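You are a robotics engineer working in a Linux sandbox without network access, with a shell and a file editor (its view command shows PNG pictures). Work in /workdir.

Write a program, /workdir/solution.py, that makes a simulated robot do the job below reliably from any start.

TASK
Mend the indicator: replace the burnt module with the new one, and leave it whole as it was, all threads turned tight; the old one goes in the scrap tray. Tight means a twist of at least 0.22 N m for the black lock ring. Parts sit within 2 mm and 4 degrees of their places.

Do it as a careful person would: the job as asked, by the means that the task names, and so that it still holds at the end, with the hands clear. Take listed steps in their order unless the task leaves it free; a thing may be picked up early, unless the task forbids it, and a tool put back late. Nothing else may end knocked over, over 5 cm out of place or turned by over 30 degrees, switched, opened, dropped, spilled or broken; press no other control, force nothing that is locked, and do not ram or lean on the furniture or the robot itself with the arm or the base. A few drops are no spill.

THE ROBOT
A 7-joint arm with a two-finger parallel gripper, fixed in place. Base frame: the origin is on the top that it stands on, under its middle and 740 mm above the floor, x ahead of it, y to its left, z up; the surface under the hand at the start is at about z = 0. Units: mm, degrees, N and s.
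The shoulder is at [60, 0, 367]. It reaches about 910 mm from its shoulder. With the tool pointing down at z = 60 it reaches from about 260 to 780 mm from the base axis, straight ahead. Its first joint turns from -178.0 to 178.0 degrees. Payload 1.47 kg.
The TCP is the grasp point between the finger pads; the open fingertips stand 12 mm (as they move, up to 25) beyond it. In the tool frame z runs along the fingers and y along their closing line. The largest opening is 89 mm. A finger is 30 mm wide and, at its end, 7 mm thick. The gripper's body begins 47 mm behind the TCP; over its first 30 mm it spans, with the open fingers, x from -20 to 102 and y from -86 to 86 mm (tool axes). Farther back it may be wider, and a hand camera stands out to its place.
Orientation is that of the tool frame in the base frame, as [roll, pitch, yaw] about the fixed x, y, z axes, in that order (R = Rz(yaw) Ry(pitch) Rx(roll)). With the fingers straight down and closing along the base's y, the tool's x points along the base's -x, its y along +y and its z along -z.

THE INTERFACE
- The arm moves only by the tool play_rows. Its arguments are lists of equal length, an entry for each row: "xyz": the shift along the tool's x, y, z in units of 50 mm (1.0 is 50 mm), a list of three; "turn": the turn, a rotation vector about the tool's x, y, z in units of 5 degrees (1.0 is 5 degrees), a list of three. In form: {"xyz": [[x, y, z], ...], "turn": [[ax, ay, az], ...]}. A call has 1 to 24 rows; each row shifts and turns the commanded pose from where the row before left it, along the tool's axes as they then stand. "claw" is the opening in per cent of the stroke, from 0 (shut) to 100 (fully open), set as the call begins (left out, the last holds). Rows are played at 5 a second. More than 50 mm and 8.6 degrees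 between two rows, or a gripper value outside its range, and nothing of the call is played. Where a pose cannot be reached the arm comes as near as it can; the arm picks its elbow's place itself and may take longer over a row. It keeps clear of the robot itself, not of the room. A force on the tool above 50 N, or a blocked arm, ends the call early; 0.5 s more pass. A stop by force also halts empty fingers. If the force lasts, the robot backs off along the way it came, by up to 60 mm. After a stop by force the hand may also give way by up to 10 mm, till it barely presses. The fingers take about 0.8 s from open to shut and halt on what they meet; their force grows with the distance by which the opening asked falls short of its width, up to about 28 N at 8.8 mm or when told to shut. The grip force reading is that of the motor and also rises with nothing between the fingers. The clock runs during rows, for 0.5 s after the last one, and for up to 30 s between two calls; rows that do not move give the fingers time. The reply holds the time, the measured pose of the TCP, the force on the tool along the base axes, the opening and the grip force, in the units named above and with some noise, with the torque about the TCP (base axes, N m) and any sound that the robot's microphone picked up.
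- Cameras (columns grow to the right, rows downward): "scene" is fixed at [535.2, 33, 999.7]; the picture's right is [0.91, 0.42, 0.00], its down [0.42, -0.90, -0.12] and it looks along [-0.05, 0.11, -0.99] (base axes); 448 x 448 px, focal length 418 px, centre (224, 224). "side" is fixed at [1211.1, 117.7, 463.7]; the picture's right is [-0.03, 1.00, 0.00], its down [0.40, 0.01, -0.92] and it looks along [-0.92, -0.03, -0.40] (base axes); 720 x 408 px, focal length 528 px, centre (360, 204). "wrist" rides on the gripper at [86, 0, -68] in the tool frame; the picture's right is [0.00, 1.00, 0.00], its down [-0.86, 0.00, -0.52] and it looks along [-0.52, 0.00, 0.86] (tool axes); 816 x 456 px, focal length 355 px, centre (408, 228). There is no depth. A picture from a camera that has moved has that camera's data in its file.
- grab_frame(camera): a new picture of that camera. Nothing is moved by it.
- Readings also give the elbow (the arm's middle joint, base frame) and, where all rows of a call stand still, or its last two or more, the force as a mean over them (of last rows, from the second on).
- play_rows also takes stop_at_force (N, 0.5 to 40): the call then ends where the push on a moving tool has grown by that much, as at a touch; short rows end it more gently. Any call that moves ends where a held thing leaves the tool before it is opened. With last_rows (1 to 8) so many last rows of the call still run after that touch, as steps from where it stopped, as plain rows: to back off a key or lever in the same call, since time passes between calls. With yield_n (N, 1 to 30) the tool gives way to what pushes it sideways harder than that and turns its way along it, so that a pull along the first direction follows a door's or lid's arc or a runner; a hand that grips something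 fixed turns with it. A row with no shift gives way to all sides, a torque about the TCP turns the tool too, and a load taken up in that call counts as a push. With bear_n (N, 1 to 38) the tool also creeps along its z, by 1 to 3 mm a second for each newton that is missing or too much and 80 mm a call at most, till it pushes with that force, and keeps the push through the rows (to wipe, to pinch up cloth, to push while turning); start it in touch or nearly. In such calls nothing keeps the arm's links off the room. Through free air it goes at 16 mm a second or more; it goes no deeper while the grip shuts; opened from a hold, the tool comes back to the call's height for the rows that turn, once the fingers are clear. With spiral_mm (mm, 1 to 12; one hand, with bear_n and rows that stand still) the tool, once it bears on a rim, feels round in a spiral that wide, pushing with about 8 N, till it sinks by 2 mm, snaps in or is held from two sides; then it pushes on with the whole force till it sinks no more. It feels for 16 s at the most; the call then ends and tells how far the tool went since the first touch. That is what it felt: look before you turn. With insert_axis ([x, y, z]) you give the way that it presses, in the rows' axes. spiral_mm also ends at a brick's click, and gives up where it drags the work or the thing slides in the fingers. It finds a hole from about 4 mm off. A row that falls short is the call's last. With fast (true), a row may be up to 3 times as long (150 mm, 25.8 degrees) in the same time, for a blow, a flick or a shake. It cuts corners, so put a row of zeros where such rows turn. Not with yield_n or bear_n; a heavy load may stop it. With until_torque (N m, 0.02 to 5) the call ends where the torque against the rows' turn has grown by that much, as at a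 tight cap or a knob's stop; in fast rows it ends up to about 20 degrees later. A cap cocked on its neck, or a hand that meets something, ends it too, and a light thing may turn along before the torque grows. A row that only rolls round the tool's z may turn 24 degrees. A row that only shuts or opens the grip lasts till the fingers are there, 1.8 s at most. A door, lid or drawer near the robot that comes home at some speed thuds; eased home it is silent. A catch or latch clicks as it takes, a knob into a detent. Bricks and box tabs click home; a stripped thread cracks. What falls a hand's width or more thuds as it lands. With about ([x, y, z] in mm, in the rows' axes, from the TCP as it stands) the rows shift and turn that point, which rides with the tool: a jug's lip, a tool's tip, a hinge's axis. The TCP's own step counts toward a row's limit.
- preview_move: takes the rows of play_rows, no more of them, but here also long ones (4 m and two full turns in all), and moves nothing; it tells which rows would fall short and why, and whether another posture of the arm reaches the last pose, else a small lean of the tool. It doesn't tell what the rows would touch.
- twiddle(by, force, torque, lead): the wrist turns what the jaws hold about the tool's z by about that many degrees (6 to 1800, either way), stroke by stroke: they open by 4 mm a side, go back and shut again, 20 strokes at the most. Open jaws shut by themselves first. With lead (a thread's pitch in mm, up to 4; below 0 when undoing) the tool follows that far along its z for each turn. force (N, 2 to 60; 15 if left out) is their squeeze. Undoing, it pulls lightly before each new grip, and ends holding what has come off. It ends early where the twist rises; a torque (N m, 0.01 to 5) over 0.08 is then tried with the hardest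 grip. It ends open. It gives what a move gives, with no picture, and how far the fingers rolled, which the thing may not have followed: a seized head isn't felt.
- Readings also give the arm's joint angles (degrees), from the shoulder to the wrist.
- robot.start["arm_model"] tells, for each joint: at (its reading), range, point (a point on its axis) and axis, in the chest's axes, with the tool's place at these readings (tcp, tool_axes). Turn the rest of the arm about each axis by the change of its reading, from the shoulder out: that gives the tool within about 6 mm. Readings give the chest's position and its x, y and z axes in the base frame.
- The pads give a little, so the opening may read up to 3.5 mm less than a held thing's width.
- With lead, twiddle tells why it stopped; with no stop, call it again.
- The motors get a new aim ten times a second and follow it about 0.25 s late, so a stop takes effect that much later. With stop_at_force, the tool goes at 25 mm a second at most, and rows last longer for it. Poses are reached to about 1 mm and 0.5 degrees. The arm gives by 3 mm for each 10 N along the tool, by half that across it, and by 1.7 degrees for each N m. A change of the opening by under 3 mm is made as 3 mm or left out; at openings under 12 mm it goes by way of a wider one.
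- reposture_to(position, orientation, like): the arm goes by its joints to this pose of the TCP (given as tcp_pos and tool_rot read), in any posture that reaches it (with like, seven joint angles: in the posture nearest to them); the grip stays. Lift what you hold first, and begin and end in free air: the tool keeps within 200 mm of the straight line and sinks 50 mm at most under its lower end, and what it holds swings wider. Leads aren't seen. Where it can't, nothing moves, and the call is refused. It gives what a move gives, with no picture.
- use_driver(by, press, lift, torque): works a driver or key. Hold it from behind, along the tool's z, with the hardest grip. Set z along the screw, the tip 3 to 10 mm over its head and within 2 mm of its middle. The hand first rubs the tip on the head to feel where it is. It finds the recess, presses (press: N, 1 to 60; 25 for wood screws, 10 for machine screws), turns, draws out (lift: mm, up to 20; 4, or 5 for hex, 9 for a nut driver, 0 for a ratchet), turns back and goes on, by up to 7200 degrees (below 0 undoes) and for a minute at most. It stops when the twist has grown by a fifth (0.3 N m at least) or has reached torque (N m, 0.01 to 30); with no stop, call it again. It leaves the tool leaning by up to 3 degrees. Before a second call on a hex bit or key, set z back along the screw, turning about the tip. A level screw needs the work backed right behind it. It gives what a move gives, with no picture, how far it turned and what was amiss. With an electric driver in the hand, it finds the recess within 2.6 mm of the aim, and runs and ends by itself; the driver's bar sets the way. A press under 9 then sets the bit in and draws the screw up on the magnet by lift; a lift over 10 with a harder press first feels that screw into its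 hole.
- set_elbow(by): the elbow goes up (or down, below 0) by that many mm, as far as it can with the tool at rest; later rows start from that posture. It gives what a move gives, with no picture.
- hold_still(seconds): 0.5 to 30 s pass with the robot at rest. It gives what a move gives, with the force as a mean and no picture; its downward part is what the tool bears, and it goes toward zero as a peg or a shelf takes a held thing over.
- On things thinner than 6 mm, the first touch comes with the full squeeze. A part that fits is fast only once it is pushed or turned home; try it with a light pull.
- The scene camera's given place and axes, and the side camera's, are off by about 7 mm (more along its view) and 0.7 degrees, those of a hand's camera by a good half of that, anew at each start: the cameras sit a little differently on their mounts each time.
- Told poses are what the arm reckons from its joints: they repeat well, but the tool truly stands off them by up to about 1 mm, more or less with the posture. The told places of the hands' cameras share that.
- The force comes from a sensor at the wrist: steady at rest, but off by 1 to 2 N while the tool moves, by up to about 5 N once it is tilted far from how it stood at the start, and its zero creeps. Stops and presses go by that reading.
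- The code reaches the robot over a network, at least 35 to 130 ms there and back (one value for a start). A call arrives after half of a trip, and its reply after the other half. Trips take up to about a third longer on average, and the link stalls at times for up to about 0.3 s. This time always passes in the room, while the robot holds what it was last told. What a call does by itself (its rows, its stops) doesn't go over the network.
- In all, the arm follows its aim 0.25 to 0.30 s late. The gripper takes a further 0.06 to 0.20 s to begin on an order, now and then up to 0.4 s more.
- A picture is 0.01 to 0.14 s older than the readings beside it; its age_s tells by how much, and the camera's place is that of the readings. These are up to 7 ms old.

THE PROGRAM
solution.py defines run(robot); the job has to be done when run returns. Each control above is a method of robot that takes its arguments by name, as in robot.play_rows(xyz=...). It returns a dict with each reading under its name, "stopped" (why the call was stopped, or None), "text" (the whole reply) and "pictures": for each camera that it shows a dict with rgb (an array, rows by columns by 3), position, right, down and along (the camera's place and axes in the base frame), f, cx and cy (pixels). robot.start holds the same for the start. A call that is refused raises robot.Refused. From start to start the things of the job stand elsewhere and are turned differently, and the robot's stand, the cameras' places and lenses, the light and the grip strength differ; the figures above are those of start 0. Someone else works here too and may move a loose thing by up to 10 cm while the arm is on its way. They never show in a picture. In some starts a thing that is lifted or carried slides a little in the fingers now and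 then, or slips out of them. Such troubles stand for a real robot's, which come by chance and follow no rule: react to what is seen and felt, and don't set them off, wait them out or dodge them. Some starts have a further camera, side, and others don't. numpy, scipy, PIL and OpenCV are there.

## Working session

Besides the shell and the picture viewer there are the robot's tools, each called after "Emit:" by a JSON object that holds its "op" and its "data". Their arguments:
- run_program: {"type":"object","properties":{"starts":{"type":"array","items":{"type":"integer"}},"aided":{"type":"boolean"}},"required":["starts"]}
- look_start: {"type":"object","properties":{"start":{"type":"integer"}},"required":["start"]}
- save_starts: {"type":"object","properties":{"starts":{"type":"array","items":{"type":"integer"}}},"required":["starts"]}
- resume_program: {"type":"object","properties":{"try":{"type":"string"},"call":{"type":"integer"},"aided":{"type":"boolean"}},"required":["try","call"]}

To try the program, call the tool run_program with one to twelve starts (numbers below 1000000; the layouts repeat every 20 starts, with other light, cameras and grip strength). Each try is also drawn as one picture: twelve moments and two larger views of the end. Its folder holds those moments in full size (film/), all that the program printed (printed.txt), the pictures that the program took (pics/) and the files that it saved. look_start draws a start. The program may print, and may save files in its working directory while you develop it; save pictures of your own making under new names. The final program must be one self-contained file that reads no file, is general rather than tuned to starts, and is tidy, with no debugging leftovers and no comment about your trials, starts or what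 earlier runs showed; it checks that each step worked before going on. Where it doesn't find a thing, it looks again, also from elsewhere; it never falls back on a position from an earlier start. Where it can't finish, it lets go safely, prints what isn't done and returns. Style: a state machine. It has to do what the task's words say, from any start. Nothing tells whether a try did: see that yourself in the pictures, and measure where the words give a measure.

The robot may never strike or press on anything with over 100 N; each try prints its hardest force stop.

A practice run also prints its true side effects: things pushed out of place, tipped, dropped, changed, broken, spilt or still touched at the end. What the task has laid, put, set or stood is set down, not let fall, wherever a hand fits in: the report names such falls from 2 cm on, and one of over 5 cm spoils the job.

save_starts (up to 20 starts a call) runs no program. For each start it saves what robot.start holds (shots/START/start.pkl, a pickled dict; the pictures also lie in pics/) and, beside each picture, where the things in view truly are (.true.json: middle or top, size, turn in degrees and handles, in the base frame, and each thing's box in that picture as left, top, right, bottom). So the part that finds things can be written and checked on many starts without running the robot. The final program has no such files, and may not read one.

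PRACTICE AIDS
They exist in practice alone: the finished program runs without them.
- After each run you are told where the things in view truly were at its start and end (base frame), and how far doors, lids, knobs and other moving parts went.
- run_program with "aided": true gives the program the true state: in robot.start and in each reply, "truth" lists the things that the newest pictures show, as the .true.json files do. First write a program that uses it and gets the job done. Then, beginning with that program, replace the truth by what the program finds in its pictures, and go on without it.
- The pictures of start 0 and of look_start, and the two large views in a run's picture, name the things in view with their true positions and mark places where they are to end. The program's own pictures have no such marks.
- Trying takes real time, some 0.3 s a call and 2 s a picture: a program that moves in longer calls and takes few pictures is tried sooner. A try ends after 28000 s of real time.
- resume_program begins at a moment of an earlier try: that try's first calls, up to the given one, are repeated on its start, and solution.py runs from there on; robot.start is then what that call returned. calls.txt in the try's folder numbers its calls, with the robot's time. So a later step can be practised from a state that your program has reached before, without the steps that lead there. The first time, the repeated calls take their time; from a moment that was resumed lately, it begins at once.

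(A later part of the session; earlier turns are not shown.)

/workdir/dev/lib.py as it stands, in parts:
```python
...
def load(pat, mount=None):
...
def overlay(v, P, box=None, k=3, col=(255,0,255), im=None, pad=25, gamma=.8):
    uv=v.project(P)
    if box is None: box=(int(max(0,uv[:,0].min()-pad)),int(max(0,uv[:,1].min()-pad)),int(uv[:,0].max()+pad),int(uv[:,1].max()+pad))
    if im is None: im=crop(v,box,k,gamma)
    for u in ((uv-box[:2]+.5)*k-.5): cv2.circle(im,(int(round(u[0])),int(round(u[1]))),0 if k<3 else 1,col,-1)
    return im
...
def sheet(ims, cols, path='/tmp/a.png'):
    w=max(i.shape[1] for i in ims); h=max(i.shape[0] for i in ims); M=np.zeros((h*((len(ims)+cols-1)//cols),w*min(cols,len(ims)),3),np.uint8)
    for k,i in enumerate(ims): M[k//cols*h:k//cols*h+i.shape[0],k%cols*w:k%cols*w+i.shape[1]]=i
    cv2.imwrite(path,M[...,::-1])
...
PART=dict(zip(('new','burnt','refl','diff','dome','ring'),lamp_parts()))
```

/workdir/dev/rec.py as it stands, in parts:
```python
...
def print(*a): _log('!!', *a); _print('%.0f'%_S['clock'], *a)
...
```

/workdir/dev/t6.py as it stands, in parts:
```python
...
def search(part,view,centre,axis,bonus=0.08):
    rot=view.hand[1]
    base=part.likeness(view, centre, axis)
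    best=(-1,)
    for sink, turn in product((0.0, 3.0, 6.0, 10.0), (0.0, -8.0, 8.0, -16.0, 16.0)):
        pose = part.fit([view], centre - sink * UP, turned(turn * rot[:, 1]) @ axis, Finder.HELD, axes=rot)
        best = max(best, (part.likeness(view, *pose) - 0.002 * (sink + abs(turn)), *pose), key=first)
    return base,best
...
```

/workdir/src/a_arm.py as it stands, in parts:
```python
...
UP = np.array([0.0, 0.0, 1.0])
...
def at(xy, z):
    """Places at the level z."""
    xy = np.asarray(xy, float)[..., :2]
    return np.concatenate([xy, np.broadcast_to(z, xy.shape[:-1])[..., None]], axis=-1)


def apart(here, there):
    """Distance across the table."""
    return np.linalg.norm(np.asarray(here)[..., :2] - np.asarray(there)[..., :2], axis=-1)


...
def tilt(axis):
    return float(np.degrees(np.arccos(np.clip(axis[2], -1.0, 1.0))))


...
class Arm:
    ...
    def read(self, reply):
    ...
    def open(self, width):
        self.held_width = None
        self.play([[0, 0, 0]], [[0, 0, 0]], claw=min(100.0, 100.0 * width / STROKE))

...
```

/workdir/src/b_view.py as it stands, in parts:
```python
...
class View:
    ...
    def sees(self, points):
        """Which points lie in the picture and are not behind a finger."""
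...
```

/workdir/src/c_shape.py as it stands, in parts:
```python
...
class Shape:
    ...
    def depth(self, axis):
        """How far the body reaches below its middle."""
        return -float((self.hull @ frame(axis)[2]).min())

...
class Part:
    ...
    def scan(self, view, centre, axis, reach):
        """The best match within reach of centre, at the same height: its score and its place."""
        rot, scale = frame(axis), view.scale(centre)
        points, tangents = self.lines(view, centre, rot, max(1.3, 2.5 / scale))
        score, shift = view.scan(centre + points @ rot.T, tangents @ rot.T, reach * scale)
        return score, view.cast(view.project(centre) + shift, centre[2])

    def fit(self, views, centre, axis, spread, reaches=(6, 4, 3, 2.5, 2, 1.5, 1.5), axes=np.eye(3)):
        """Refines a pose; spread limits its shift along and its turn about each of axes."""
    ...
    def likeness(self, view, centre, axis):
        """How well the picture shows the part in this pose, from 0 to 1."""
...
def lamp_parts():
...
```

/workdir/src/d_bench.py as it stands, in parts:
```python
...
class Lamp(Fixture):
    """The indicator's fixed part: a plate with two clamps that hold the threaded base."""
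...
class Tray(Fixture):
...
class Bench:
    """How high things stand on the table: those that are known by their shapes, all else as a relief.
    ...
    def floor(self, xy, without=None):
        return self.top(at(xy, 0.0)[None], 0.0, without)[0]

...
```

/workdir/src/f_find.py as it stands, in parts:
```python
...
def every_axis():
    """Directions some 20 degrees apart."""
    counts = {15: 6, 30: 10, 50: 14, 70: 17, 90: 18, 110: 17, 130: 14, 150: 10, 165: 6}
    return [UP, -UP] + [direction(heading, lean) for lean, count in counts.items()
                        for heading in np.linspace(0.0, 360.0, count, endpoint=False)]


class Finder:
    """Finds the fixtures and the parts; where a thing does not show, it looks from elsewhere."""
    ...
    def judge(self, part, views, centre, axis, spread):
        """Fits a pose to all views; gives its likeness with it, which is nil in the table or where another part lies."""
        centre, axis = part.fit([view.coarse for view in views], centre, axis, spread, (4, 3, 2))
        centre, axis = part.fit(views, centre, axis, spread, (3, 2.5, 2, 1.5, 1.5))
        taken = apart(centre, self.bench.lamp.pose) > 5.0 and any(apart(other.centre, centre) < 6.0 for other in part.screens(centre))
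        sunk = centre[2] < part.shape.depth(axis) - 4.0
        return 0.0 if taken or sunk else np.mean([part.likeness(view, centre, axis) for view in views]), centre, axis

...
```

```bash
cd /workdir && awk '$1>380 && $1<720' runs/030_start33/log.txt | cut -c1-260
```

```text
 383.1   study reflector like 0.82/0.82 n2 raw [ 619.36 -219.98   12.01] tilt 0.5 -> [ 619.36 -219.98   12.01] #38 T ([620.0, -220.0, 12.0], 'tilt', 0, 'yaw', 174.0)
 383.1 PICK reflector q [-23.  44.   2.  95.  -2.  41.  13.]
 389.2   feel -45.6 False [ 618.5 -219.    32.2] p 0.1 [0.3, 0.0, 0.3] 
 393.1   hold reflector [ 619.39 -220.05   12.  ] d [0. 0. 0.] tcp [ 619.4 -220.1   31. ] h -33.2 p -0.0 w 35.1 #39 T ([620.0, -220.0, 12.0], 'tilt', 0, 'yaw', 174.0)
 393.1 SEAT reflector q [-23.  51.   2.  93.  -2.  36.  13.]
 398.1   load [ 500.14 -230.08   82.4 ] moved [0. 0. 0.] lean 0.0>0.0 w 35.1 #40 T ([500.0, -230.0, 82.0], 'tilt', 0, 'yaw', 179.0)
 404.1   feel -25.0 True [ 500.3 -230.2   75. ] p -0.0 [0.7, 0.1, 0.2] foot 44.0 off [ 0.57 -0.01]
 407.8 LOCATE reflector q [-30.  27.   2. 122.  -2.  31.   1.]
 417.2   study reflector like 0.76/0.76 n2 raw [ 500.47 -230.33   56.03] tilt 0.4 -> [ 500.47 -230.33   56.03] #42 T ([501.0, -230.0, 56.0], 'tilt', 0, 'yaw', 180.0)
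 417.2 LOCATE diffuser q [-28.  24.  -0. 123.  -0.  34.   0.]
 427.2   study diffuser like 0.00/0.01 n26 raw [ 651.52 -191.08   20.97] tilt 65.0 -> [ 631.97 -176.01    8.03] #44 T ([637.0, -215.0, 8.0], 'tilt', 0, 'yaw', -173.0)
 437.3   study diffuser like 0.45/0.70 n26 raw [ 636.96 -214.44    4.28] tilt 179.6 -> [ 636.96 -214.44    4.28] #46 T ([637.0, -215.0, 8.0], 'tilt', 0, 'yaw', -173.0)
 437.3 PICK diffuser q [-25.  48.   6.  89.  -6.  44.  -1.]
 445.2   feel -50.4 False [ 641.5 -215.2   30.7] p -9.8 [0.1, -0.2, 0.6] 
 450.2   hold diffuser [ 637.04 -214.11    4.28] d [0. 0. 0.] tcp [ 640.2 -215.    29. ] h -14.8 p -9.8 w 35.6 #47 T ([638.0, -214.0, 8.0], 'tilt', 0, 'yaw', -173.0)
 452.3   feel 6.6 False [ 640.  -214.8   34.9] p -9.8 [0.5, -0.2, 0.8] foot 2.3
 452.3 SEAT diffuser q [-23.  61.   5.  72.  -6.  57.  -2.]
 452.3 PARK diffuser q [-23.  61.   5.  72.  -6.  57.  -2.]
 458.9   load [ 640.48 -150.34   72.71] moved [0. 0. 0.] lean 170.5>170.5 w 35.6 #48 T ([638.0, -150.0, 75.0], 'tilt', 65, 'yaw', -151.0)
 462.1   feel -47.6 False [ 620.2 -144.7   37.9] p 55.0 [0.8, 1.0, -0.4] foot 16.6
 464.8   feel -14.0 True [ 620.6 -144.7   31. ] p 55.0 [1.0, 1.4, 0.8] foot 9.7
 467.5 LOCATE diffuser q [-11.  52.  -5. 129.  -2. -57.   5.]
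 481.8   unfold [-67.  41.  39. 119. -45.  36.  31.] -> [-27. -14.  -1. 129.  -0.  65.   0.]
 487.2   study diffuser like 0.75/0.75 n2 raw [ 606.1  -141.17   11.29] tilt 0.7 -> [ 606.1  -141.17   11.29] #50 T ([607.0, -141.0, 8.0], 'tilt', 180, 'yaw', -36.0)
 487.2 !! the diffuser is not yet where it is to go
 487.2 PICK diffuser q [-17.  45.   3.  95.  -3.  40.   2.]
 493.1   feel -45.7 False [ 606.4 -141.1   33. ] p 0.1 [0.2, -0.1, 0.6] 
 498.7   hold diffuser [ 606.15 -140.97   11.29] d [ 0.  0. -0.] tcp [ 606.  -140.9   30.9] h -14.8 p 0.2 w 35.6 #51 T ([607.0, -141.0, 8.0], 'tilt', 180, 'yaw', -36.0)
 498.7 SEAT diffuser q [-17.  46.   2. 104.  -3.  30.   2.]
 503.9   load [ 500.73 -230.6    87.88] moved [0. 0. 0.] lean -0.1>-0.1 w 35.6 #52 T ([501.0, -231.0, 84.0], 'tilt', 180, 'yaw', -49.0)
 509.5   feel -16.3 True [ 499.7 -230.3   98.6] p -0.4 [0.1, 0.0, 1.7] foot 71.1 off [ 0.03 -0.34]
 518.0   feel -18.8 True [ 500.4 -230.6   98.5] p -0.3 [0.3, 0.3, 1.0] foot 71.0 off [ 0.89 -0.  ]
 524.3   feel -19.8 True [ 500.7 -229.8   98.6] p -0.1 [0.4, 0.2, 2.1] foot 71.1 off [0.76 0.69]
 529.5   feel -18.8 True [ 502.2 -230.4   98.5] p -0.0 [0.0, 0.2, 1.1] foot 71.0 off [2.32 1.12]
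 535.5   feel -18.7 True [ 500.6 -229.9   98.5] p 0.1 [0.3, -0.2, 0.6] foot 71.0 off [0.88 0.44]
 538.2   feel -18.9 True [ 500.  -231.1   98.2] p -0.2 [0.4, -0.1, 0.9] foot 70.7 off [ 0.71 -0.95]
 545.6   feel -18.7 True [ 500.  -231.5   98.4] p 0.2 [0.0, 0.2, 1.4] foot 70.9 off [ 1.31 -1.01]
 548.7   feel -18.9 True [ 502.5 -231.9   98.4] p -0.0 [0.2, 0.1, 1.1] foot 70.9 off [ 3.44 -0.24]
 548.7 !! the diffuser does not go into its seat
 548.7 PARK diffuser q [-24.  28.  -4. 122.   4.  30.   0.]
 554.2   load [ 640.03 -149.9    62.48] moved [0. 0. 0.] lean -0.1>-0.1 w 35.6 #53 T ([641.0, -150.0, 60.0], 'tilt', 180, 'yaw', -36.0)
 557.5   feel -47.4 False [ 640.  -150.1   34. ] p -0.2 [0.5, 0.0, 0.2] foot 6.5
 559.5   feel -14.0 True [ 640.1 -150.2   30.4] p -0.2 [-0.1, -0.2, 0.8] foot 2.9
 563.5   shows diffuser True 0.79 [-2.56  0.21  0.  ] #54 T ([641.0, -150.0, 8.0], 'tilt', 180, 'yaw', -36.0)
 563.5 LOCATE reflector q [-15.  45.   0.  95.  -0.  40.  -0.]
 572.8   study reflector like 0.79/0.79 n2 raw [ 500.32 -229.81   55.92] tilt 0.6 -> [ 500.32 -229.81   55.92] #56 T ([501.0, -230.0, 56.0], 'tilt', 0, 'yaw', 180.0)
 572.8 LOCATE diffuser q [-26.  24.  -2. 123.   2.  34.  -2.]
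 582.9   study diffuser like 0.84/0.84 n2 raw [ 640.25 -149.97   11.62] tilt 4.6 -> [ 640.25 -149.97   11.62] #58 T ([641.0, -150.0, 8.0], 'tilt', 180, 'yaw', -36.0)
 582.9 PICK diffuser q [-17.  45.   3.  95.  -3.  40.   2.]
 587.6   feel -44.7 False [ 640.2 -150.4   33.6] p -0.0 [0.5, -0.1, 0.7] 
 594.1   hold diffuser [ 640.24 -150.     11.62] d [ 0.  0. -0.] tcp [ 640.3 -150.    32.2] h -14.6 p 0.3 w 35.6 #59 T ([641.0, -150.0, 8.0], 'tilt', 180, 'yaw', -36.0)
 594.1 SEAT diffuser q [-16.  51.   2.  94.  -3.  35.   2.]
 599.5   load [ 500.12 -230.28   88.99] moved [0. 0. 0.] lean -3.9>-3.9 w 35.6 #60 T ([501.0, -231.0, 86.0], 'tilt', 176, 'yaw', -49.0)
 603.4   feel -16.6 True [ 503.4 -232.3   99.4] p -3.6 [0.4, 0.1, 0.9] foot 71.0 off [ 2.75 -0.97]
 607.6   feel -19.3 True [ 502.  -231.4   99.2] p -3.4 [-0.2, -0.1, 0.9] foot 70.8 off [1.27 0.31]
 610.7   feel -18.9 True [ 502.  -231.7   99.2] p -3.7 [-0.2, 0.1, 1.6] foot 70.8 off [1.34 0.03]
 614.8   feel -18.7 True [ 502.4 -231.4   99.3] p -4.1 [0.4, -0.2, 1.1] foot 70.9 off [1.37 0.22]
 622.2   feel -18.6 True [ 502.5 -231.2   99. ] p -4.0 [0.1, 0.0, 0.8] foot 70.6 off [1.33 0.79]
 625.6   feel -18.6 True [ 502.8 -233.1   99. ] p -3.8 [0.4, -0.2, 0.6] foot 70.6 off [ 2.8  -0.39]
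 634.0   feel -18.3 True [ 501.6 -231.    99. ] p -3.7 [0.1, -0.2, 1.1] foot 70.6 off [0.62 0.15]
 637.1   feel -18.3 True [ 503.5 -233.2   98.9] p -3.4 [0.1, 0.7, 1.1] foot 70.5 off [ 3.55 -0.2 ]
 637.1 !! the diffuser does not go into its seat
 637.1 PARK diffuser q [-24.  30.  -4. 118.   4.  36.   7.]
 640.3    STOP play_rows stopped in row 7: the held thing left the tool; the commanded pose is now the measured one [642.0, -150.3, 109.0] [0.2, 0.3, 0.5]
 640.3 !! park: it slipped out of the fingers
 640.3 LOCATE diffuser q [-16.  44.   2.  90.  -1.  50.   1.]
 650.3   study diffuser like 0.75/0.75 n2 raw [ 642.43 -146.39   11.48] tilt 4.7 -> [ 642.43 -146.39   11.48] #62 T ([643.0, -146.0, 8.0], 'tilt', 180, 'yaw', -25.0)
 650.3 LOCATE reflector q [-15.  45.   0.  95.  -0.  40.   0.]
 659.2   study reflector like 0.77/0.77 n2 raw [ 500.37 -230.25   56.11] tilt 0.6 -> [ 500.37 -230.25   56.11] #64 T ([501.0, -230.0, 56.0], 'tilt', 0, 'yaw', -180.0)
 659.2 LOCATE diffuser q [-26.  24.  -2. 122.   2.  34.  -2.]
 669.0   study diffuser like 0.77/0.77 n2 raw [ 642.71 -145.93   11.54] tilt 0.5 -> [ 642.71 -145.93   11.54] #66 T ([643.0, -146.0, 8.0], 'tilt', 180, 'yaw', -25.0)
 669.0 PICK diffuser q [-16.  45.   2.  95.  -2.  41.   2.]
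 675.0   feel -45.5 False [ 641.7 -145.8   32.3] p 0.4 [-0.2, -0.1, 0.5] 
 678.9   hold diffuser [ 642.74 -145.82   11.54] d [0. 0. 0.] tcp [ 642.7 -145.7   32.2] h -14.7 p -0.1 w 35.1 #67 T ([643.0, -146.0, 8.0], 'tilt', 180, 'yaw', -25.0)
 678.9 SEAT diffuser q [-15.  51.   1.  93.  -2.  36.   2.]
 684.3   load [ 500.74 -230.86   88.44] moved [0. 0. 0.] lean 0.1>0.1 w 35.1 #68 T ([501.0, -231.0, 85.0], 'tilt', 180, 'yaw', -38.0)
 689.8   feel -16.6 True [ 500.  -230.5  100. ] p 0.1 [0.1, 0.6, 1.7] foot 71.5 off [ 0.59 -0.33]
 692.9   feel -19.3 True [ 500.6 -231.4   99.9] p 0.2 [-0.1, 0.3, 0.5] foot 71.4 off [ 1.7 -0.6]
 698.2   feel -19.2 True [ 500.2 -230.4   99.8] p -0.1 [0.0, -0.2, 1.2] foot 71.3 off [ 0.68 -0.02]
 701.2   feel -19.2 True [ 501.8 -231.5   99.8] p 0.1 [-0.2, 0.0, 1.5] foot 71.3 off [ 2.69 -0.04]
 707.4   feel -19.0 True [ 501.6 -229.6   99.7] p -0.0 [0.5, 0.3, 0.4] foot 71.2 off [1.4  1.45]
 712.7   feel -19.3 True [ 499.6 -232.    99.6] p 0.4 [0.0, 0.2, 1.0] foot 71.1 off [ 1.44 -1.59]
 717.9   feel -18.9 True [ 500.  -230.8   99.6] p 0.1 [0.3, -0.2, 1.3] foot 71.1 off [ 0.79 -0.56]
```

```bash
cd /workdir && awk '$1>100 && $1<385' runs/030_start33/log.txt | cut -c1-240; cat dev/lib.py; ls runs/030_start33 | head -60
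```

```text
 100.8   turn (-160.0, 20.0) {} False by -160.1 [ 499.9 -230.1   62.4] [1.3, -1.2, 0.2] Tz -0.02 w 58.1
 102.0   feel 5.0 True [ 499.9 -230.1   62.4] p -0.1 [0.4, -0.7, 0.4] 
 112.6   turn (-160.0, 20.0) {} False by -160.1 [ 499.9 -229.7   63.2] [-0.4, -0.4, 0.6] Tz 0.02 w 57.5
 113.8   feel 5.0 True [ 499.9 -229.7   63.2] p -0.2 [-0.2, -0.4, 0.1] 
 126.2   turn (-160.0, 20.0) {} False by -160.3 [ 499.9 -230.    63.7] [1.4, 2.0, 0.3] Tz 0.01 w 57.2
 128.6   feel 5.0 False [ 500.2 -230.1   68.8] p -0.2 [0.2, 0.0, 0.0] 
 129.7   hold lock ring [ 500.02 -230.11   53.1 ] d [0. 0. 0.] tcp [ 500.2 -229.9   68.8] h 52.3 p -0.2 w 57.2 #10 T ([500.0, -231.0, 53.0], 'tilt', 0, 'yaw', 61.0)
 140.2   feel 44.9 False [ 499.8 -230.   114. ] p -0.2 [0.0, -0.2, 0.3] foot 90.3 off [-0.22 -0.04]
 140.2 PARK lockring q [-55.  28.  27. 122. -23.  35. -64.]
 146.5   load [ 500.11 -100.12   63.4 ] moved [0. 0. 0.] lean -0.2>-0.2 w 57.2 #11 T ([500.0, -100.0, 63.0], 'tilt', 1, 'yaw', -1.0)
 150.1   feel -48.4 False [ 500.2 -100.8   31. ] p -0.3 [0.1, 0.3, 0.0] foot 7.3
 152.5   feel -14.0 True [ 500.5 -100.9   23.8] p -0.3 [0.5, -0.2, 0.8] foot 0.1
 156.5   shows lock ring True 0.77 [-0.68  0.32 -0.  ] #12 T ([500.0, -101.0, 8.0], 'tilt', 0, 'yaw', -1.0)
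 156.5 PICK dome q [-31.  27.  17. 131. -19.  24.  10.]
 163.9   feel -36.0 False [ 499.6 -230.2   83.7] p -0.0 [0.2, 0.2, 0.4] 
 168.1   hold dome [ 499.71 -230.04   65.5 ] d [ 0.  0. -0.] tcp [ 499.7 -230.1   82.3] h -27.6 p 0.1 w 41.6 #13 T ([500.0, -230.0, 65.0], 'tilt', 0, 'yaw', 180.0)
 176.9   feel 36.7 False [ 499.9 -229.9  118.7] p -0.0 [0.2, 0.3, 0.1] foot 80.4 off [0.06 0.24]
 176.9 PARK dome q [-41.  25.  14. 122. -10.  33.   7.]
 183.0   load [ 480.01 -359.29   76.6 ] moved [0. 0. 0.] lean 0.1>0.1 w 41.6 #14 T ([480.0, -359.0, 76.0], 'tilt', 1, 'yaw', -132.0)
 186.7   feel -48.0 False [ 480.2 -360.    45.3] p 0.1 [0.5, -0.1, -0.1] foot 7.0
 189.2   feel -14.0 True [ 480.4 -359.6   38.3] p 0.1 [0.4, 0.0, 1.0] foot 0.0
 192.9   shows dome True 0.96 [ 0.13  0.17 -0.  ] #15 T ([481.0, -360.0, 21.0], 'tilt', 0, 'yaw', -132.0)
 192.9 PICK diffuser q [-58.  40.  18. 107. -19.  36. -48.]
 200.0   feel -20.9 False [ 500.3 -230.3   91.2] p 0.1 [0.3, 0.1, 0.1] 
 203.3   hold diffuser [ 499.59 -230.28   69.85] d [0. 0. 0.] tcp [ 499.7 -230.3   90. ] h -27.5 p 0.1 w 35.6 #16 T ([500.0, -231.0, 70.0], 'tilt', 0, 'yaw', 180.0)
 205.9   feel 9.0 False [ 500.  -230.    99.1] p 0.1 [0.2, -0.1, 0.2] foot 71.1 off [0.13 0.1 ]
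 205.9 PARK diffuser q [-39.  28.  11. 122. -10.  30.   7.]
 211.4   load [ 639.58 -150.1    63.25] moved [0. 0. 0.] lean 0.1>0.1 w 35.6 #17 T ([640.0, -150.0, 63.0], 'tilt', 0, 'yaw', -167.0)
 214.9   feel -48.4 False [ 640.3 -149.6   34.9] p -0.0 [0.1, 0.2, 0.4] foot 6.9
 217.4   feel -14.0 True [ 640.  -150.1   28.3] p -0.0 [0.2, 0.0, 0.9] foot 0.3
 221.6   shows diffuser True 0.82 [-0.2 -0.1  0. ] #18 T ([640.0, -150.0, 8.0], 'tilt', 0, 'yaw', -167.0)
 221.6 PICK reflector q [-26.  46.  14.  95. -15.  41.   9.]
 228.0   feel -27.5 False [ 499.3 -230.3   76.4] p -0.2 [0.2, 0.2, 0.4] 
 232.4   hold reflector [ 499.61 -230.24   56.  ] d [0. 0. 0.] tcp [ 499.8 -230.3   74.9] h -27.5 p -0.2 w 35.1 #19 T ([500.0, -230.0, 56.0], 'tilt', 0, 'yaw', -180.0)
 236.6   feel 16.4 False [ 499.4 -230.2   92. ] p -0.2 [0.2, 0.1, 0.3] foot 61.1 off [-0.4  -0.35]
 236.6 PARK reflector q [-38.  29.  10. 122. -10.  30.   7.]
 241.9   load [ 620.15 -219.78   66.8 ] moved [0. 0. 0.] lean -0.2>-0.2 w 35.1 #20 T ([620.0, -220.0, 67.0], 'tilt', 0, 'yaw', 174.0)
 245.2   feel -47.8 False [ 620.5 -220.1   37.6] p -0.0 [0.1, -0.3, 0.3] foot 6.7
 247.8   feel -14.0 True [ 619.7 -220.    31. ] p -0.0 [0.5, -0.2, 0.4] foot 0.1
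 251.8   shows reflector True 0.80 [-0.1   0.16  0.  ] #21 T ([620.0, -220.0, 12.0], 'tilt', 0, 'yaw', 174.0)
 251.8 PICK burntmodule q [-29.  46.   9.  94.  -9.  41.  18.]
 258.0   feel -17.6 False [ 501.  -230.5   77.4] p -0.3 [0.3, 0.1, 0.5] 
 261.3   hold burnt module [ 499.74 -229.98   50.7 ] d [ 0.  0. -0.] tcp [ 499.5 -229.9   75.6] h -27.6 p 0.2 w 21.9 #22 T ([500.0, -230.0, 51.0], 'tilt', 0, 'yaw', -180.0)
 263.5   feel 7.0 False [ 499.4 -230.2   81.8] p 0.2 [0.3, 0.1, 0.1] foot 50.2 off [ 0.05 -0.27]
 263.5 SCRAP burntmodule q [-37.  30.   9. 122. -10.  28.   7.]
 268.4   tray scrap tray [ 279.9  -321.55    0.13] T [280.0, -320.0, 10.0]
 271.0   load [ 279.65 -321.75   62.3 ] moved [0. 0. 0.] lean 0.2>0.2 w 21.9 #24 T ([280.0, -322.0, 63.0], 'tilt', 0, 'yaw', 152.0)
 274.2   feel -44.6 False [ 280.  -322.2   42.7] p 0.1 [0.7, -0.3, 0.4] foot 11.1
 276.8   feel -14.0 True [ 279.8 -321.9   35.5] p 0.2 [0.3, 0.4, 0.4] foot 3.9
 280.6   shows burnt module True 0.93 [ 0.01  0.22 -0.  ] #25 T ([280.0, -322.0, 11.0], 'tilt', 0, 'yaw', 152.0)
 280.6 LOCATE newmodule q [-57.  17.   2. 145.  -1.  17.   1.]
 289.4   tray spares tray [ 668.98 -338.01  177.88] T [669.0, -339.0, 10.0]
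 303.6   study new module like 0.88/0.88 n2 raw [ 668.9  -338.62   11.46] tilt 1.5 -> [ 668.9  -338.62   11.46] #28 T ([669.0, -339.0, 11.0], 'tilt', 0, 'yaw', 178.0)
 303.6 PICK newmodule q [-35.  66.  12.  55. -13.  60. -25.]
 310.8   feel -45.9 False [ 664.6 -339.3   36.9] p 10.4 [0.2, 0.1, 0.4] 
 314.2   hold new module [ 668.96 -338.44   10.7 ] d [0. 0. 0.] tcp [ 664.8 -338.6   34.9] h 1.0 p 9.9 w 21.9 #29 T ([669.0, -339.0, 11.0], 'tilt', 0, 'yaw', 178.0)
 314.2 SEAT newmodule q [-40.  64.  14.  72. -12.  37. -27.]
 314.2 PARK newmodule q [-40.  64.  14.  72. -12.  37. -27.]
 320.4   load [601.47 -50.45  60.  ] moved [0. 0. 0.] lean 9.9>9.9 w 21.9 #30 T ([601.0, -50.0, 60.0], 'tilt', 1, 'yaw', 143.0)
 326.0   feel -48.1 False [596.7 -47.6  38. ] p 9.8 [0.3, 0.4, 0.2] foot 7.1
 328.4   feel -14.0 True [596.6 -47.5  31. ] p 9.8 [0.4, 0.2, 0.2] foot 0.1
 331.3 LOCATE newmodule q [ -3.  33.  -1. 120. -13.  20.  40.]
 341.0   study new module like 0.90/0.90 n2 raw [599.6  -49.42   7.13] tilt 2.3 -> [599.6  -49.42   7.13] #32 T ([600.0, -50.0, 7.0], 'tilt', 0, 'yaw', 143.0)
 341.0 !! the new module is not yet where it is to go
 341.0 PICK newmodule q [-12.  37.   7. 111.  -7.  32.  33.]
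 347.9   feel -47.5 False [599.6 -48.6  32. ] p -0.1 [0.0, 0.1, 0.3] 
 352.4   hold new module [599.71 -49.45   6.7 ] d [0. 0. 0.] tcp [599.7 -49.5  31.5] h -33.9 p 0.4 w 21.9 #33 T ([600.0, -50.0, 7.0], 'tilt', 0, 'yaw', 143.0)
 352.4 SEAT newmodule q [-10.  43.   5. 110.  -8.  27.  34.]
 358.1   load [ 500.64 -230.47   67.1 ] moved [0. 0. 0.] lean 0.4>0.4 w 21.9 #34 T ([501.0, -231.0, 67.0], 'tilt', 0, 'yaw', 149.0)
 362.0   feel -13.9 True [ 500.  -230.1   75.5] p 0.7 [0.1, 0.6, 1.1] foot 44.0 off [0.4  0.01]
 364.5 LOCATE newmodule q [-33.  28.   5. 123.  -6.  29.   5.]
 374.0   study new module like 0.94/0.94 n2 raw [ 500.38 -230.18   51.43] tilt 2.9 -> [ 500.38 -230.18   51.43] #36 T ([500.0, -230.0, 51.0], 'tilt', 0, 'yaw', 148.0)
 374.0 LOCATE reflector q [-31.  24.   3. 123.  -3.  33.   2.]
 383.1   study reflector like 0.82/0.82 n2 raw [ 619.36 -219.98   12.01] tilt 0.5 -> [ 619.36 -219.98   12.01] #38 T ([620.0, -220.0, 12.0], 'tilt', 0, 'yaw', 174.0)
 383.1 PICK reflector q [-23.  44.   2.  95.  -2.  41.  13.]
import glob, json, sys, os, pickle, time
for f in sorted(glob.glob('/workdir/src/*.py')): exec(compile(open(f).read(), f, 'exec'))
np.set_printoptions(precision=2,suppress=True,linewidth=180)
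def pic(path):
    c=json.load(open(path.replace('.png','.json')))
    c={k:(np.array(v) if isinstance(v,list) else v) for k,v in c.items()}
    c['rgb']=cv2.cvtColor(cv2.imread(path),cv2.COLOR_BGR2RGB); return c
def wview(path, width=88.8, mount=None):
    p=pic(path); right,down,along=p['right'],p['down'],p['along']
    rot=np.stack([-0.519*along-0.855*down,right,0.855*along-0.519*down],1)
    v=View(p,None,(p['position']-rot@np.array([86.4,0,-67.7]),rot,width)); v.label=os.path.basename(path)
    if mount is not None: v.remount(mount)
    return v
def load(pat, mount=None):
    out=[]
    for f in sorted(glob.glob(pat)):
        d=pickle.load(open(f,'rb'))
        if 'png' in d: d['pic']['rgb']=cv2.imdecode(d['png'],1)
        v=View(d['pic'],d.get('eye'),(d['pos'],d['rot'],d['width']) if d['pic']['rgb'].shape[1]==816 else None)
        m=d.get('mount') if mount is None else mount
        if m is not None and v.hand is not None: v.remount(m)
        v.truth=d['truth']; v.label=os.path.basename(f)[5:-4]; v.d=d; out.append(v)
    return out
def overlay(v, P, box=None, k=3, col=(255,0,255), im=None, pad=25, gamma=.8):
    uv=v.project(P)
    if box is None: box=(int(max(0,uv[:,0].min()-pad)),int(max(0,uv[:,1].min()-pad)),int(uv[:,0].max()+pad),int(uv[:,1].max()+pad))
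    if im is None: im=crop(v,box,k,gamma)
    for u in ((uv-box[:2]+.5)*k-.5): cv2.circle(im,(int(round(u[0])),int(round(u[1]))),0 if k<3 else 1,col,-1)
    return im
def crop(v,box,k=2,gamma=.8):
    im=cv2.resize((255*(v.rgb[box[1]:box[3],box[0]:box[2]]/255)**gamma).astype(np.uint8),None,fx=k,fy=k,interpolation=cv2.INTER_CUBIC if k>=1 else cv2.INTER_AREA)
    cv2.putText(im,getattr(v,'label',''),(3,12),0,.4,(255,255,0),1); return im
def sheet(ims, cols, path='/tmp/a.png'):
    w=max(i.shape[1] for i in ims); h=max(i.shape[0] for i in ims); M=np.zeros((h*((len(ims)+cols-1)//cols),w*min(cols,len(ims)),3),np.uint8)
    for k,i in enumerate(ims): M[k//cols*h:k//cols*h+i.shape[0],k%cols*w:k%cols*w+i.shape[1]]=i
    cv2.imwrite(path,M[...,::-1])
TRUE={'new module':'new module','burnt module':'burnt module','reflector':'reflector cup','diffuser':'white diffuser','dome':'amber dome','lock ring':'black lock ring'}
PART=dict(zip(('new','burnt','refl','diff','dome','ring'),lamp_parts()))
calls.txt
film
film.png
log.txt
pics
printed.txt
shot_001_survey_lockring.pkl
shot_002_survey_lockring.pkl
shot_003_survey_lockring.pkl
shot_004_survey_lockring.pkl
shot_005_survey_lockring.pkl
shot_006_survey_lockring.pkl
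shot_007_survey_lockring.pkl
shot_008_survey_lockring.pkl
shot_009_survey_lockring.pkl
shot_010_unscrew_lockring.pkl
shot_011_park_lockring.pkl
shot_012_park_lockring.pkl
shot_013_pick_dome.pkl
shot_014_park_dome.pkl
shot_015_park_dome.pkl
shot_016_pick_diffuser.pkl
shot_017_park_diffuser.pkl
shot_018_park_diffuser.pkl
shot_019_pick_reflector.pkl
shot_020_park_reflector.pkl
shot_021_park_reflector.pkl
shot_022_pick_burntmodule.pkl
shot_023_scrap_burntmodule.pkl
shot_024_scrap_burntmodule.pkl
shot_025_scrap_burntmodule.pkl
shot_026_locate_newmodule.pkl
shot_027_locate_newmodule.pkl
shot_028_locate_newmodule.pkl
shot_029_pick_newmodule.pkl
shot_030_park_newmodule.pkl
shot_031_locate_newmodule.pkl
shot_032_locate_newmodule.pkl
shot_033_pick_newmodule.pkl
shot_034_seat_newmodule.pkl
shot_035_locate_newmodule.pkl
shot_036_locate_newmodule.pkl
shot_037_locate_reflector.pkl
shot_038_locate_reflector.pkl
shot_039_pick_reflector.pkl
shot_040_seat_reflector.pkl
shot_041_locate_reflector.pkl
shot_042_locate_reflector.pkl
shot_043_locate_diffuser.pkl
shot_044_locate_diffuser.pkl
shot_045_locate_diffuser.pkl
shot_046_locate_diffuser.pkl
shot_047_pick_diffuser.pkl
shot_048_park_diffuser.pkl
shot_049_locate_diffuser.pkl
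shot_050_locate_diffuser.pkl
shot_051_pick_diffuser.pkl
shot_052_seat_diffuser.pkl
shot_053_park_diffuser.pkl
shot_054_park_diffuser.pkl
```

```bash
cd /workdir && cat > dev/t_flip.py <<'EOF'
exec(open('/workdir/dev/lib.py').read())
V=load('runs/030_start33/shot_04[3456]*')+load('runs/030_start33/shot_049*')+load('runs/030_start33/shot_050*')
p=PART['diff']; ims=[]
for v in V:
    t=v.truth.get('white diffuser'); print(v.label, t and (t['centre'], t['tilt']))
    c=np.array(t['centre'],float)
    ims.append(overlay(v, c+np.zeros((1,3)), k=2, pad=90))
sheet(ims,3)
for pair,c in ((V[2:4],(637,-215)),(V[4:6],(607,-141))):
  for ax in (UP,-UP):
    for spread in (Finder.FLAT, Finder.FIRM, Finder.LOOSE):
        cc,a=p.fit([v.coarse for v in pair], at(c,7.85), ax, spread,(4,3,2)); cc,a=p.fit(pair,cc,a,spread,(3,2.5,2,1.5,1.5))
        print(ax, spread[2], cc, '%.1f'%tilt(a), [round(p.likeness(v,cc,a),2) for v in pair])
EOF
python3 dev/t_flip.py
```

```text
043_locate_diffuser ([637.0, -215.0, 8.0], 0)
044_locate_diffuser ([637.0, -215.0, 8.0], 0)
045_locate_diffuser ([637.0, -215.0, 8.0], 0)
046_locate_diffuser ([637.0, -215.0, 8.0], 0)
049_locate_diffuser ([607.0, -141.0, 8.0], 180)
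050_locate_diffuser ([607.0, -141.0, 8.0], 180)
[0. 0. 1.] 0.01 [ 637.05 -214.57    7.85] 0.0 [0.83, 0.8]
[0. 0. 1.] 1.0 [ 636.97 -214.46    7.54] 0.5 [0.82, 0.8]
[0. 0. 1.] 8.0 [ 636.97 -214.46    7.54] 0.5 [0.82, 0.8]
[-0. -0. -1.] 0.01 [ 637.6  -214.99    7.85] 180.0 [0.61, 0.65]
[-0. -0. -1.] 1.0 [ 636.96 -214.45    4.3 ] 179.6 [0.71, 0.69]
[-0. -0. -1.] 8.0 [ 636.95 -214.44    4.28] 179.6 [0.7, 0.69]
[0. 0. 1.] 0.01 [ 607.21 -141.76    7.85] 0.0 [np.float32(0.46), 0.54]
[0. 0. 1.] 1.0 [ 606.31 -141.49   10.24] 7.4 [np.float32(0.69), 0.8]
[0. 0. 1.] 8.0 [ 606.3  -141.48   10.15] 8.3 [np.float32(0.69), 0.8]
[-0. -0. -1.] 0.01 [ 605.96 -141.25    7.85] 180.0 [np.float32(0.82), 0.88]
[-0. -0. -1.] 1.0 [ 606.09 -141.21    8.09] 179.3 [np.float32(0.82), 0.89]
[-0. -0. -1.] 8.0 [ 606.09 -141.21    8.09] 179.4 [np.float32(0.82), 0.9]
```

View /tmp/a.png

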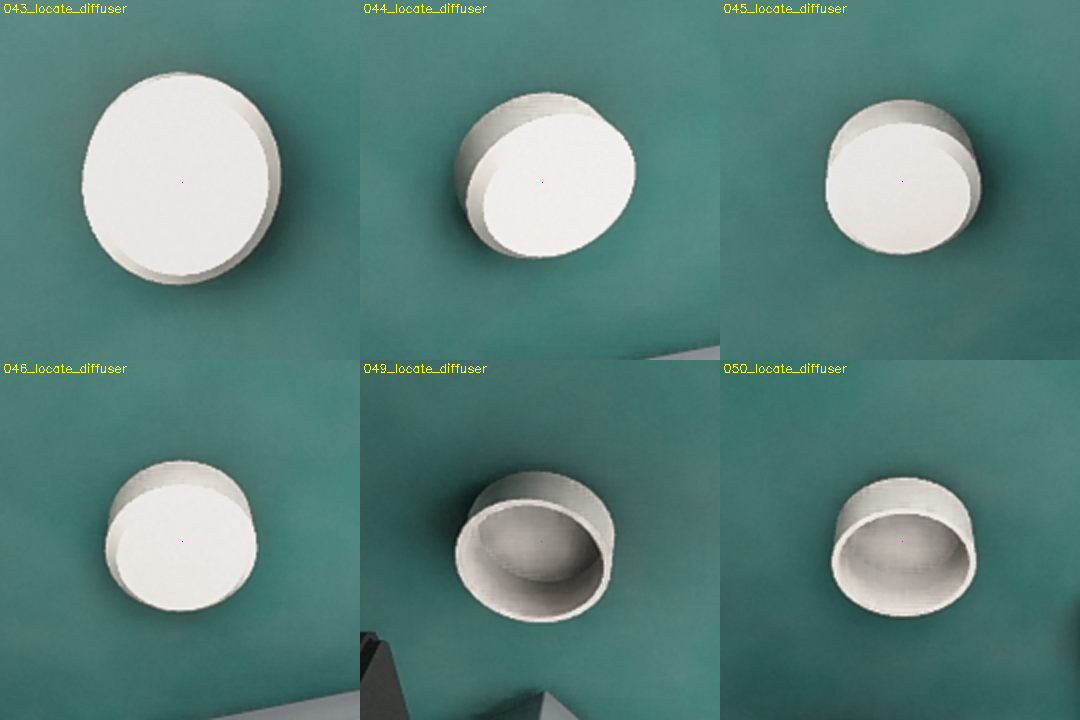

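```bash
cd /workdir && cat > dev/t_flip2.py <<'EOF'
exec(open('/workdir/dev/lib.py').read())
V=load('runs/030_start33/shot_04[56]*')
d=V[0].d; print(d['parts'], d['lamp'])
p=PART['diff']
for xy in ((637,-215),(632,-210),(645,-222)):
    scans=[(*p.scan(v.coarse, at(xy, p.shape.depth(ax)), ax, 40.0), ax) for v in V for ax in every_axis()]
    scans.sort(key=first, reverse=True)
    print(xy, [(round(s[0],2), round(tilt(s[2]))) for s in scans[:24]])
    print('  rank of UP', [(k, round(s[0],2), s[1]) for k,s in enumerate(scans) if tilt(s[2])<1])
EOF
python3 dev/t_flip2.py; grep -n "" runs/030_start33/calls.txt | sed -n 1,3p
```

```text
{'new module': (array([ 500.38, -230.18,   51.43]), array([ 0.03, -0.04,  1.  ])), 'burnt module': (array([ 279.98, -322.08,   10.7 ]), array([0., 0., 1.])), 'reflector': (array([ 500.47, -230.33,   56.03]), array([-0.01, -0.  ,  1.  ])), 'diffuser': (array([ 639.88, -150.  ,    7.85]), array([0., 0., 1.])), 'dome': (array([ 480.41, -359.69,   21.5 ]), array([0., 0., 1.])), 'lock ring': (array([ 500.21, -100.82,    8.  ]), array([0., 0., 1.]))} [ 499.72 -230.01    0.15]
(637, -215) [(0.98, 150), (0.98, 30), (0.97, 150), (0.97, 150), (0.97, 30), (0.97, 15), (0.96, 30), (0.96, 15), (0.96, 165), (0.95, 165), (0.94, 150), (0.94, 150), (0.94, 130), (0.93, 130), (0.93, 165), (0.92, 165), (0.92, 30), (0.92, 165), (0.92, 180), (0.91, 180), (0.91, 15), (0.9, 50), (0.9, 130), (0.89, 15)]
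  rank of UP [(28, 0.87, array([ 637.93, -214.9 ,    7.85])), (37, 0.84, array([ 638.1 , -215.28,    7.85]))]
(632, -210) [(0.98, 150), (0.97, 150), (0.97, 30), (0.97, 150), (0.96, 15), (0.96, 30), (0.95, 165), (0.95, 15), (0.95, 165), (0.95, 130), (0.95, 130), (0.95, 150), (0.94, 30), (0.93, 165), (0.93, 130), (0.92, 150), (0.91, 30), (0.91, 50), (0.9, 165), (0.9, 15), (0.9, 165), (0.89, 130), (0.88, 50), (0.88, 180)]
  rank of UP [(30, 0.86, array([ 638.36, -214.99,    7.85])), (40, 0.82, array([ 637.75, -215.48,    7.85]))]
(645, -222) [(0.98, 30), (0.97, 150), (0.97, 30), (0.96, 15), (0.96, 150), (0.96, 15), (0.95, 150), (0.95, 165), (0.94, 30), (0.94, 165), (0.94, 150), (0.94, 180), (0.94, 180), (0.93, 165), (0.93, 150), (0.93, 165), (0.93, 15), (0.91, 30), (0.91, 30), (0.9, 165), (0.9, 130), (0.9, 15), (0.88, 130), (0.88, 0)]
  rank of UP [(23, 0.88, array([ 638.65, -215.08,    7.85])), (30, 0.84, array([ 637.59, -215.33,    7.85]))]
1:1 0.8 s play_rows
2:2 1.9 s hold_still
3:3 2.0 s grab_frame
```

```bash
cd /workdir && ls -d runs/0{24,25,28,29,30}_* | wc -l; du -sh runs; grep -h "study" runs/0{24,25,29,30}_*/log.txt | wc -l; grep -H "study" runs/0{2,3}*/log.txt | grep -v "'tilt', [0-5]," | grep -v "T None" | awk -F'log.txt:' '{print $1, $2}' | cut -c1-200 | head -60
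```

```text
56
5.0G	runs
479
runs/030_start33/  487.2   study diffuser like 0.75/0.75 n2 raw [ 606.1  -141.17   11.29] tilt 0.7 -> [ 606.1  -141.17   11.29] #50 T ([607.0, -141.0, 8.0], 'tilt', 180, 'yaw', -36.0)
runs/030_start33/  582.9   study diffuser like 0.84/0.84 n2 raw [ 640.25 -149.97   11.62] tilt 4.6 -> [ 640.25 -149.97   11.62] #58 T ([641.0, -150.0, 8.0], 'tilt', 180, 'yaw', -36.0)
runs/030_start33/  650.3   study diffuser like 0.75/0.75 n2 raw [ 642.43 -146.39   11.48] tilt 4.7 -> [ 642.43 -146.39   11.48] #62 T ([643.0, -146.0, 8.0], 'tilt', 180, 'yaw', -25.0)
runs/030_start33/  669.0   study diffuser like 0.77/0.77 n2 raw [ 642.71 -145.93   11.54] tilt 0.5 -> [ 642.71 -145.93   11.54] #66 T ([643.0, -146.0, 8.0], 'tilt', 180, 'yaw', -25.0)
runs/030_start33/  758.3   study diffuser like 0.76/0.76 n2 raw [ 639.94 -149.61   11.55] tilt 0.6 -> [ 639.94 -149.61   11.55] #74 T ([640.0, -150.0, 8.0], 'tilt', 180, 'yaw', -26.0)
runs/030_start33/  843.4   study diffuser like 0.83/0.83 n2 raw [ 640.35 -150.27   11.54] tilt 0.5 -> [ 640.35 -150.27   11.54] #82 T ([641.0, -150.0, 8.0], 'tilt', 180, 'yaw', -25.0)
runs/030_start33/  932.4   study diffuser like 0.84/0.84 n2 raw [ 639.87 -150.88   11.8 ] tilt 0.5 -> [ 639.87 -150.88   11.8 ] #90 T ([640.0, -151.0, 8.0], 'tilt', 180, 'yaw', -25.0)
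runs/030_start33/ 1015.0   study diffuser like 0.84/0.84 n2 raw [ 639.79 -150.5    11.15] tilt 4.3 -> [ 639.79 -150.5    11.15] #98 T ([641.0, -151.0, 8.0], 'tilt', 180, 'yaw', -25.0)
runs/030_start33/ 1075.5   study diffuser like 0.76/0.76 n2 raw [ 642.35 -148.17   11.67] tilt 0.3 -> [ 642.35 -148.17   11.67] #102 T ([642.0, -148.0, 8.0], 'tilt', 180, 'yaw', -25.0)
runs/030_start33/ 1094.1   study diffuser like 0.77/0.77 n2 raw [ 642.03 -148.25   11.62] tilt 1.0 -> [ 642.03 -148.25   11.62] #106 T ([642.0, -148.0, 8.0], 'tilt', 180, 'yaw', -25.0)
runs/030_start33/ 1181.7   study diffuser like 0.84/0.84 n2 raw [ 639.92 -150.31   11.52] tilt 4.5 -> [ 639.92 -150.31   11.52] #114 T ([640.0, -151.0, 8.0], 'tilt', 180, 'yaw', -25.0)
runs/030_start33/ 1261.0   study diffuser like 0.84/0.84 n2 raw [ 639.83 -150.22   11.41] tilt 4.5 -> [ 639.83 -150.22   11.41] #122 T ([640.0, -151.0, 8.0], 'tilt', 180, 'yaw', -25.0)
runs/030_start33/ 1334.5   study diffuser like 0.76/0.76 n2 raw [ 639.56 -149.03   11.18] tilt 0.7 -> [ 639.56 -149.03   11.18] #128 T ([640.0, -149.0, 8.0], 'tilt', 180, 'yaw', -26.0)
runs/030_start33/ 1353.0   study diffuser like 0.77/0.77 n2 raw [ 639.53 -148.99   11.38] tilt 0.6 -> [ 639.53 -148.99   11.38] #132 T ([640.0, -149.0, 8.0], 'tilt', 180, 'yaw', -26.0)
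runs/030_start33/ 1447.5   study diffuser like 0.84/0.84 n2 raw [ 639.86 -150.01   11.8 ] tilt 4.2 -> [ 639.86 -150.01   11.8 ] #140 T ([640.0, -151.0, 8.0], 'tilt', 180, 'yaw', -26.0)grep: runs/024_*/log.txt: No such file or directory
```

```bash
cd /workdir && cat > dev/cases.py <<'EOF'
exec(open('/workdir/dev/lib.py').read())
import re
def cases(pat='runs/0[23]*/log.txt'):
    for f in sorted(glob.glob(pat)):
        for line in open(f):
            m=re.search(r"study (.*) like .* #(\d+) T \(\[(.*)\], 'tilt', (\d+)", line)
            if m:
                n=int(m.group(2)); d=os.path.dirname(f)
                fs=[glob.glob(f'{d}/shot_{k:03d}_*') for k in (n-1,n)]
                if all(fs): yield d[5:], m.group(1), [x[0] for x in fs], np.array(eval(m.group(3)),float), int(m.group(4)), line
def world(name, fs):
    V=load(fs[0])+load(fs[1]); d=V[1].d
    parts=lamp_parts(); P={p.name:p for p in parts}
    for n,(c,a) in d['parts'].items(): P[n].centre,P[n].axis=c,a
    lamp=Lamp(P['dome']); lamp.pose=d['lamp']; trays=(Tray('scrap tray','red'),Tray('spares tray','yellow'))
    for t in trays:
        x=d['truth'].get(t.name)
        if x: t.pose=np.array([*x['centre'][:2],x['yaw']],float)
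    b=Bench(lamp,trays,parts); b.carved[:]=0; b.relief[:]=0
    F=Finder.__new__(Finder); F.bench=b
    return F,P[name],V
EOF
cat > dev/t_twin.py <<'EOF'
exec(open('/workdir/dev/cases.py').read())
k=int(sys.argv[1]); out=[]
for i,(run,name,fs,c,t,line) in enumerate(cases()):
    if i%2!=k: continue
    F,p,V=world(name,fs)
    if not all(v.sees(c) for v in V): continue
    ax=UP if t<90 else -UP
    a=F.judge(p,V,c,ax,F.FIRM); b=F.judge(p,V,a[1],-a[2],F.FIRM)
    gap=lambda r: r[1][2]-p.shape.depth(r[2])-(p.seat if apart(c,F.bench.lamp.pose)<10 else F.bench.floor(c,p))
    out.append((run,name,os.path.basename(fs[1]),t,apart(c,F.bench.lamp.pose)<10,a[0],gap(a),b[0],gap(b),tilt(b[2])))
pickle.dump(out,open(f'/tmp/twin{k}.pkl','wb'))
EOF
time (OMP_NUM_THREADS=1 python3 dev/t_twin.py 0 & OMP_NUM_THREADS=1 python3 dev/t_twin.py 1; wait)
python3 - <<'EOF'
import pickle, numpy as np
R=pickle.load(open('/tmp/twin0.pkl','rb'))+pickle.load(open('/tmp/twin1.pkl','rb'))
q=lambda x: np.round(np.percentile(x,[0,5,50,95,100]),2)
for name in sorted({r[1] for r in R}):
  for lamp in (False,True):
    for inv in (False,True):
      S=[r for r in R if r[1]==name and r[4]==lamp and (r[3]>90)==inv]
      if S: print(name,'lamp' if lamp else 'mat','inv' if inv else 'up',len(S),'true',q([r[5] for r in S]),'gap',q([r[6] for r in S]),'\n      twin-true',q([r[7]-r[5] for r in S]),'twin gap',q([r[8] for r in S]))
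EOF
```

```text
Traceback (most recent call last):
  File "/workdir/dev/t_twin.py", line 5, in <module>
    F,p,V=world(name,fs)
          ~~~~~^^^^^^^^^
  File "<string>", line 14, in world
KeyError: 'reflector with the diffuser'
Traceback (most recent call last):
  File "/workdir/dev/t_twin.py", line 5, in <module>
    F,p,V=world(name,fs)
          ~~~~~^^^^^^^^^
  File "<string>", line 14, in world
KeyError: 'reflector with the diffuser'

real	0m15.599s
user	0m29.088s
sys	0m0.348s
Traceback (most recent call last):
  File "<stdin>", line 2, in <module>
FileNotFoundError: [Errno 2] No such file or directory: '/tmp/twin0.pkl'
```

```bash
cd /workdir && sed -i "s|def cases(pat='runs/0\[23\]\*/log.txt'):|def cases(pat='runs/0[2-9]*/log.txt'):|; s|    for f in sorted(glob.glob(pat)):|    for f in sorted(f for f in glob.glob(pat) if f[5:8] not in ('026','027','028','029')):|" dev/cases.py
time (OMP_NUM_THREADS=1 python3 dev/t_twin.py 0 & OMP_NUM_THREADS=1 python3 dev/t_twin.py 1; wait)
cat > dev/t_twin2.py <<'EOF'
import pickle, numpy as np
R=pickle.load(open('/tmp/twin0.pkl','rb'))+pickle.load(open('/tmp/twin1.pkl','rb'))
q=lambda x: np.round(np.percentile(x,[0,5,50,95,100]),2)
for name in sorted({r[1] for r in R}):
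  for lamp in (False,True):
    for inv in (False,True):
      S=[r for r in R if r[1]==name and r[4]==lamp and (r[3]>90)==inv]
      if S: print(name,'lamp' if lamp else 'mat','inv' if inv else 'up',len(S),'true',q([r[5] for r in S]),'gap',q([r[6] for r in S]),'\n      twin-true',q([r[7]-r[5] for r in S]),'twin gap',q([r[8] for r in S]))
EOF
python3 dev/t_twin2.py
```

```text
burnt module mat up 3 true [0.74 0.74 0.79 0.82 0.82] gap [0.14 0.15 0.29 0.31 0.32] 
      twin-true [0.06 0.06 0.11 0.17 0.17] twin gap [0.08 0.1  0.22 0.27 0.27]
diffuser mat up 25 true [0.81 0.81 0.87 0.91 0.94] gap [-0.95 -0.69 -0.1   0.36  0.43] 
      twin-true [-0.87 -0.27 -0.18 -0.11 -0.08] twin gap [-4.04 -3.87 -3.31 -0.94 -0.2 ]
diffuser mat inv 15 true [0.82 0.83 0.85 0.88 0.89] gap [-0.33 -0.16  0.23  0.52  0.57] 
      twin-true [-0.11 -0.09 -0.07 -0.05 -0.05] twin gap [2.86 3.05 3.41 3.74 3.8 ]
diffuser lamp up 23 true [0.72 0.73 0.79 0.85 0.9 ] gap [-0.63 -0.49 -0.19  0.22  0.44] 
      twin-true [-0.27 -0.26 -0.19 -0.16 -0.14] twin gap [-3.72 -3.57 -3.25 -0.55 -0.25]
dome mat up 24 true [0.92 0.92 0.95 0.97 0.97] gap [-0.88 -0.65 -0.23  0.37  0.59] 
      twin-true [-0.79 -0.79 -0.76 -0.7  -0.63] twin gap [-2.02 -1.84  0.24  1.26  1.54]
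dome lamp up 46 true [0.92 0.92 0.94 0.96 0.96] gap [-0.7  -0.48 -0.1   0.14  0.29] 
      twin-true [-0.76 -0.73 -0.69 -0.63 -0.61] twin gap [-4.98 -4.55 -1.21  0.31  0.89]
lock ring mat up 29 true [0.62 0.62 0.73 0.8  0.81] gap [-1.23 -1.01 -0.2   0.19  0.44] 
      twin-true [-0.4  -0.38 -0.33 -0.29 -0.28] twin gap [-1.3  -1.14 -0.41  0.09  0.34]
lock ring lamp up 45 true [0.57 0.64 0.74 0.79 0.8 ] gap [-7.03 -6.47 -4.94  0.02  0.18] 
      twin-true [-0.28 -0.27 -0.24 -0.22 -0.19] twin gap [-7.1  -6.58 -5.02 -0.16  0.4 ]
new module mat up 25 true [0.77 0.78 0.84 0.9  0.91] gap [-0.46 -0.16  0.33  0.92  0.96] 
      twin-true [-0.06 -0.06 -0.04 -0.02 -0.02] twin gap [-0.57 -0.35  0.07  0.77  0.95]
new module lamp up 23 true [0.91 0.91 0.93 0.95 0.97] gap [-0.18 -0.13  0.23  0.37  0.38] 
      twin-true [-0.03 -0.02 -0.02 -0.   -0.  ] twin gap [-0.37 -0.33  0.01  0.22  0.23]
reflector mat up 24 true [0.77 0.78 0.83 0.86 0.86] gap [-0.96 -0.59 -0.08  0.64  0.8 ] 
      twin-true [-0.4  -0.4  -0.37 -0.33 -0.3 ] twin gap [-1.48 -1.13 -0.16  0.72  0.85]
reflector lamp up 34 true [0.67 0.71 0.78 0.81 0.82] gap [-1.22 -0.87 -0.26  0.22  0.28] 
      twin-true [-0.29 -0.28 -0.24 -0.17 -0.11] twin gap [-2.61 -2.4  -1.04 -0.18  0.07]
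real	0m30.962s
user	1m0.395s
sys	0m0.802s
```

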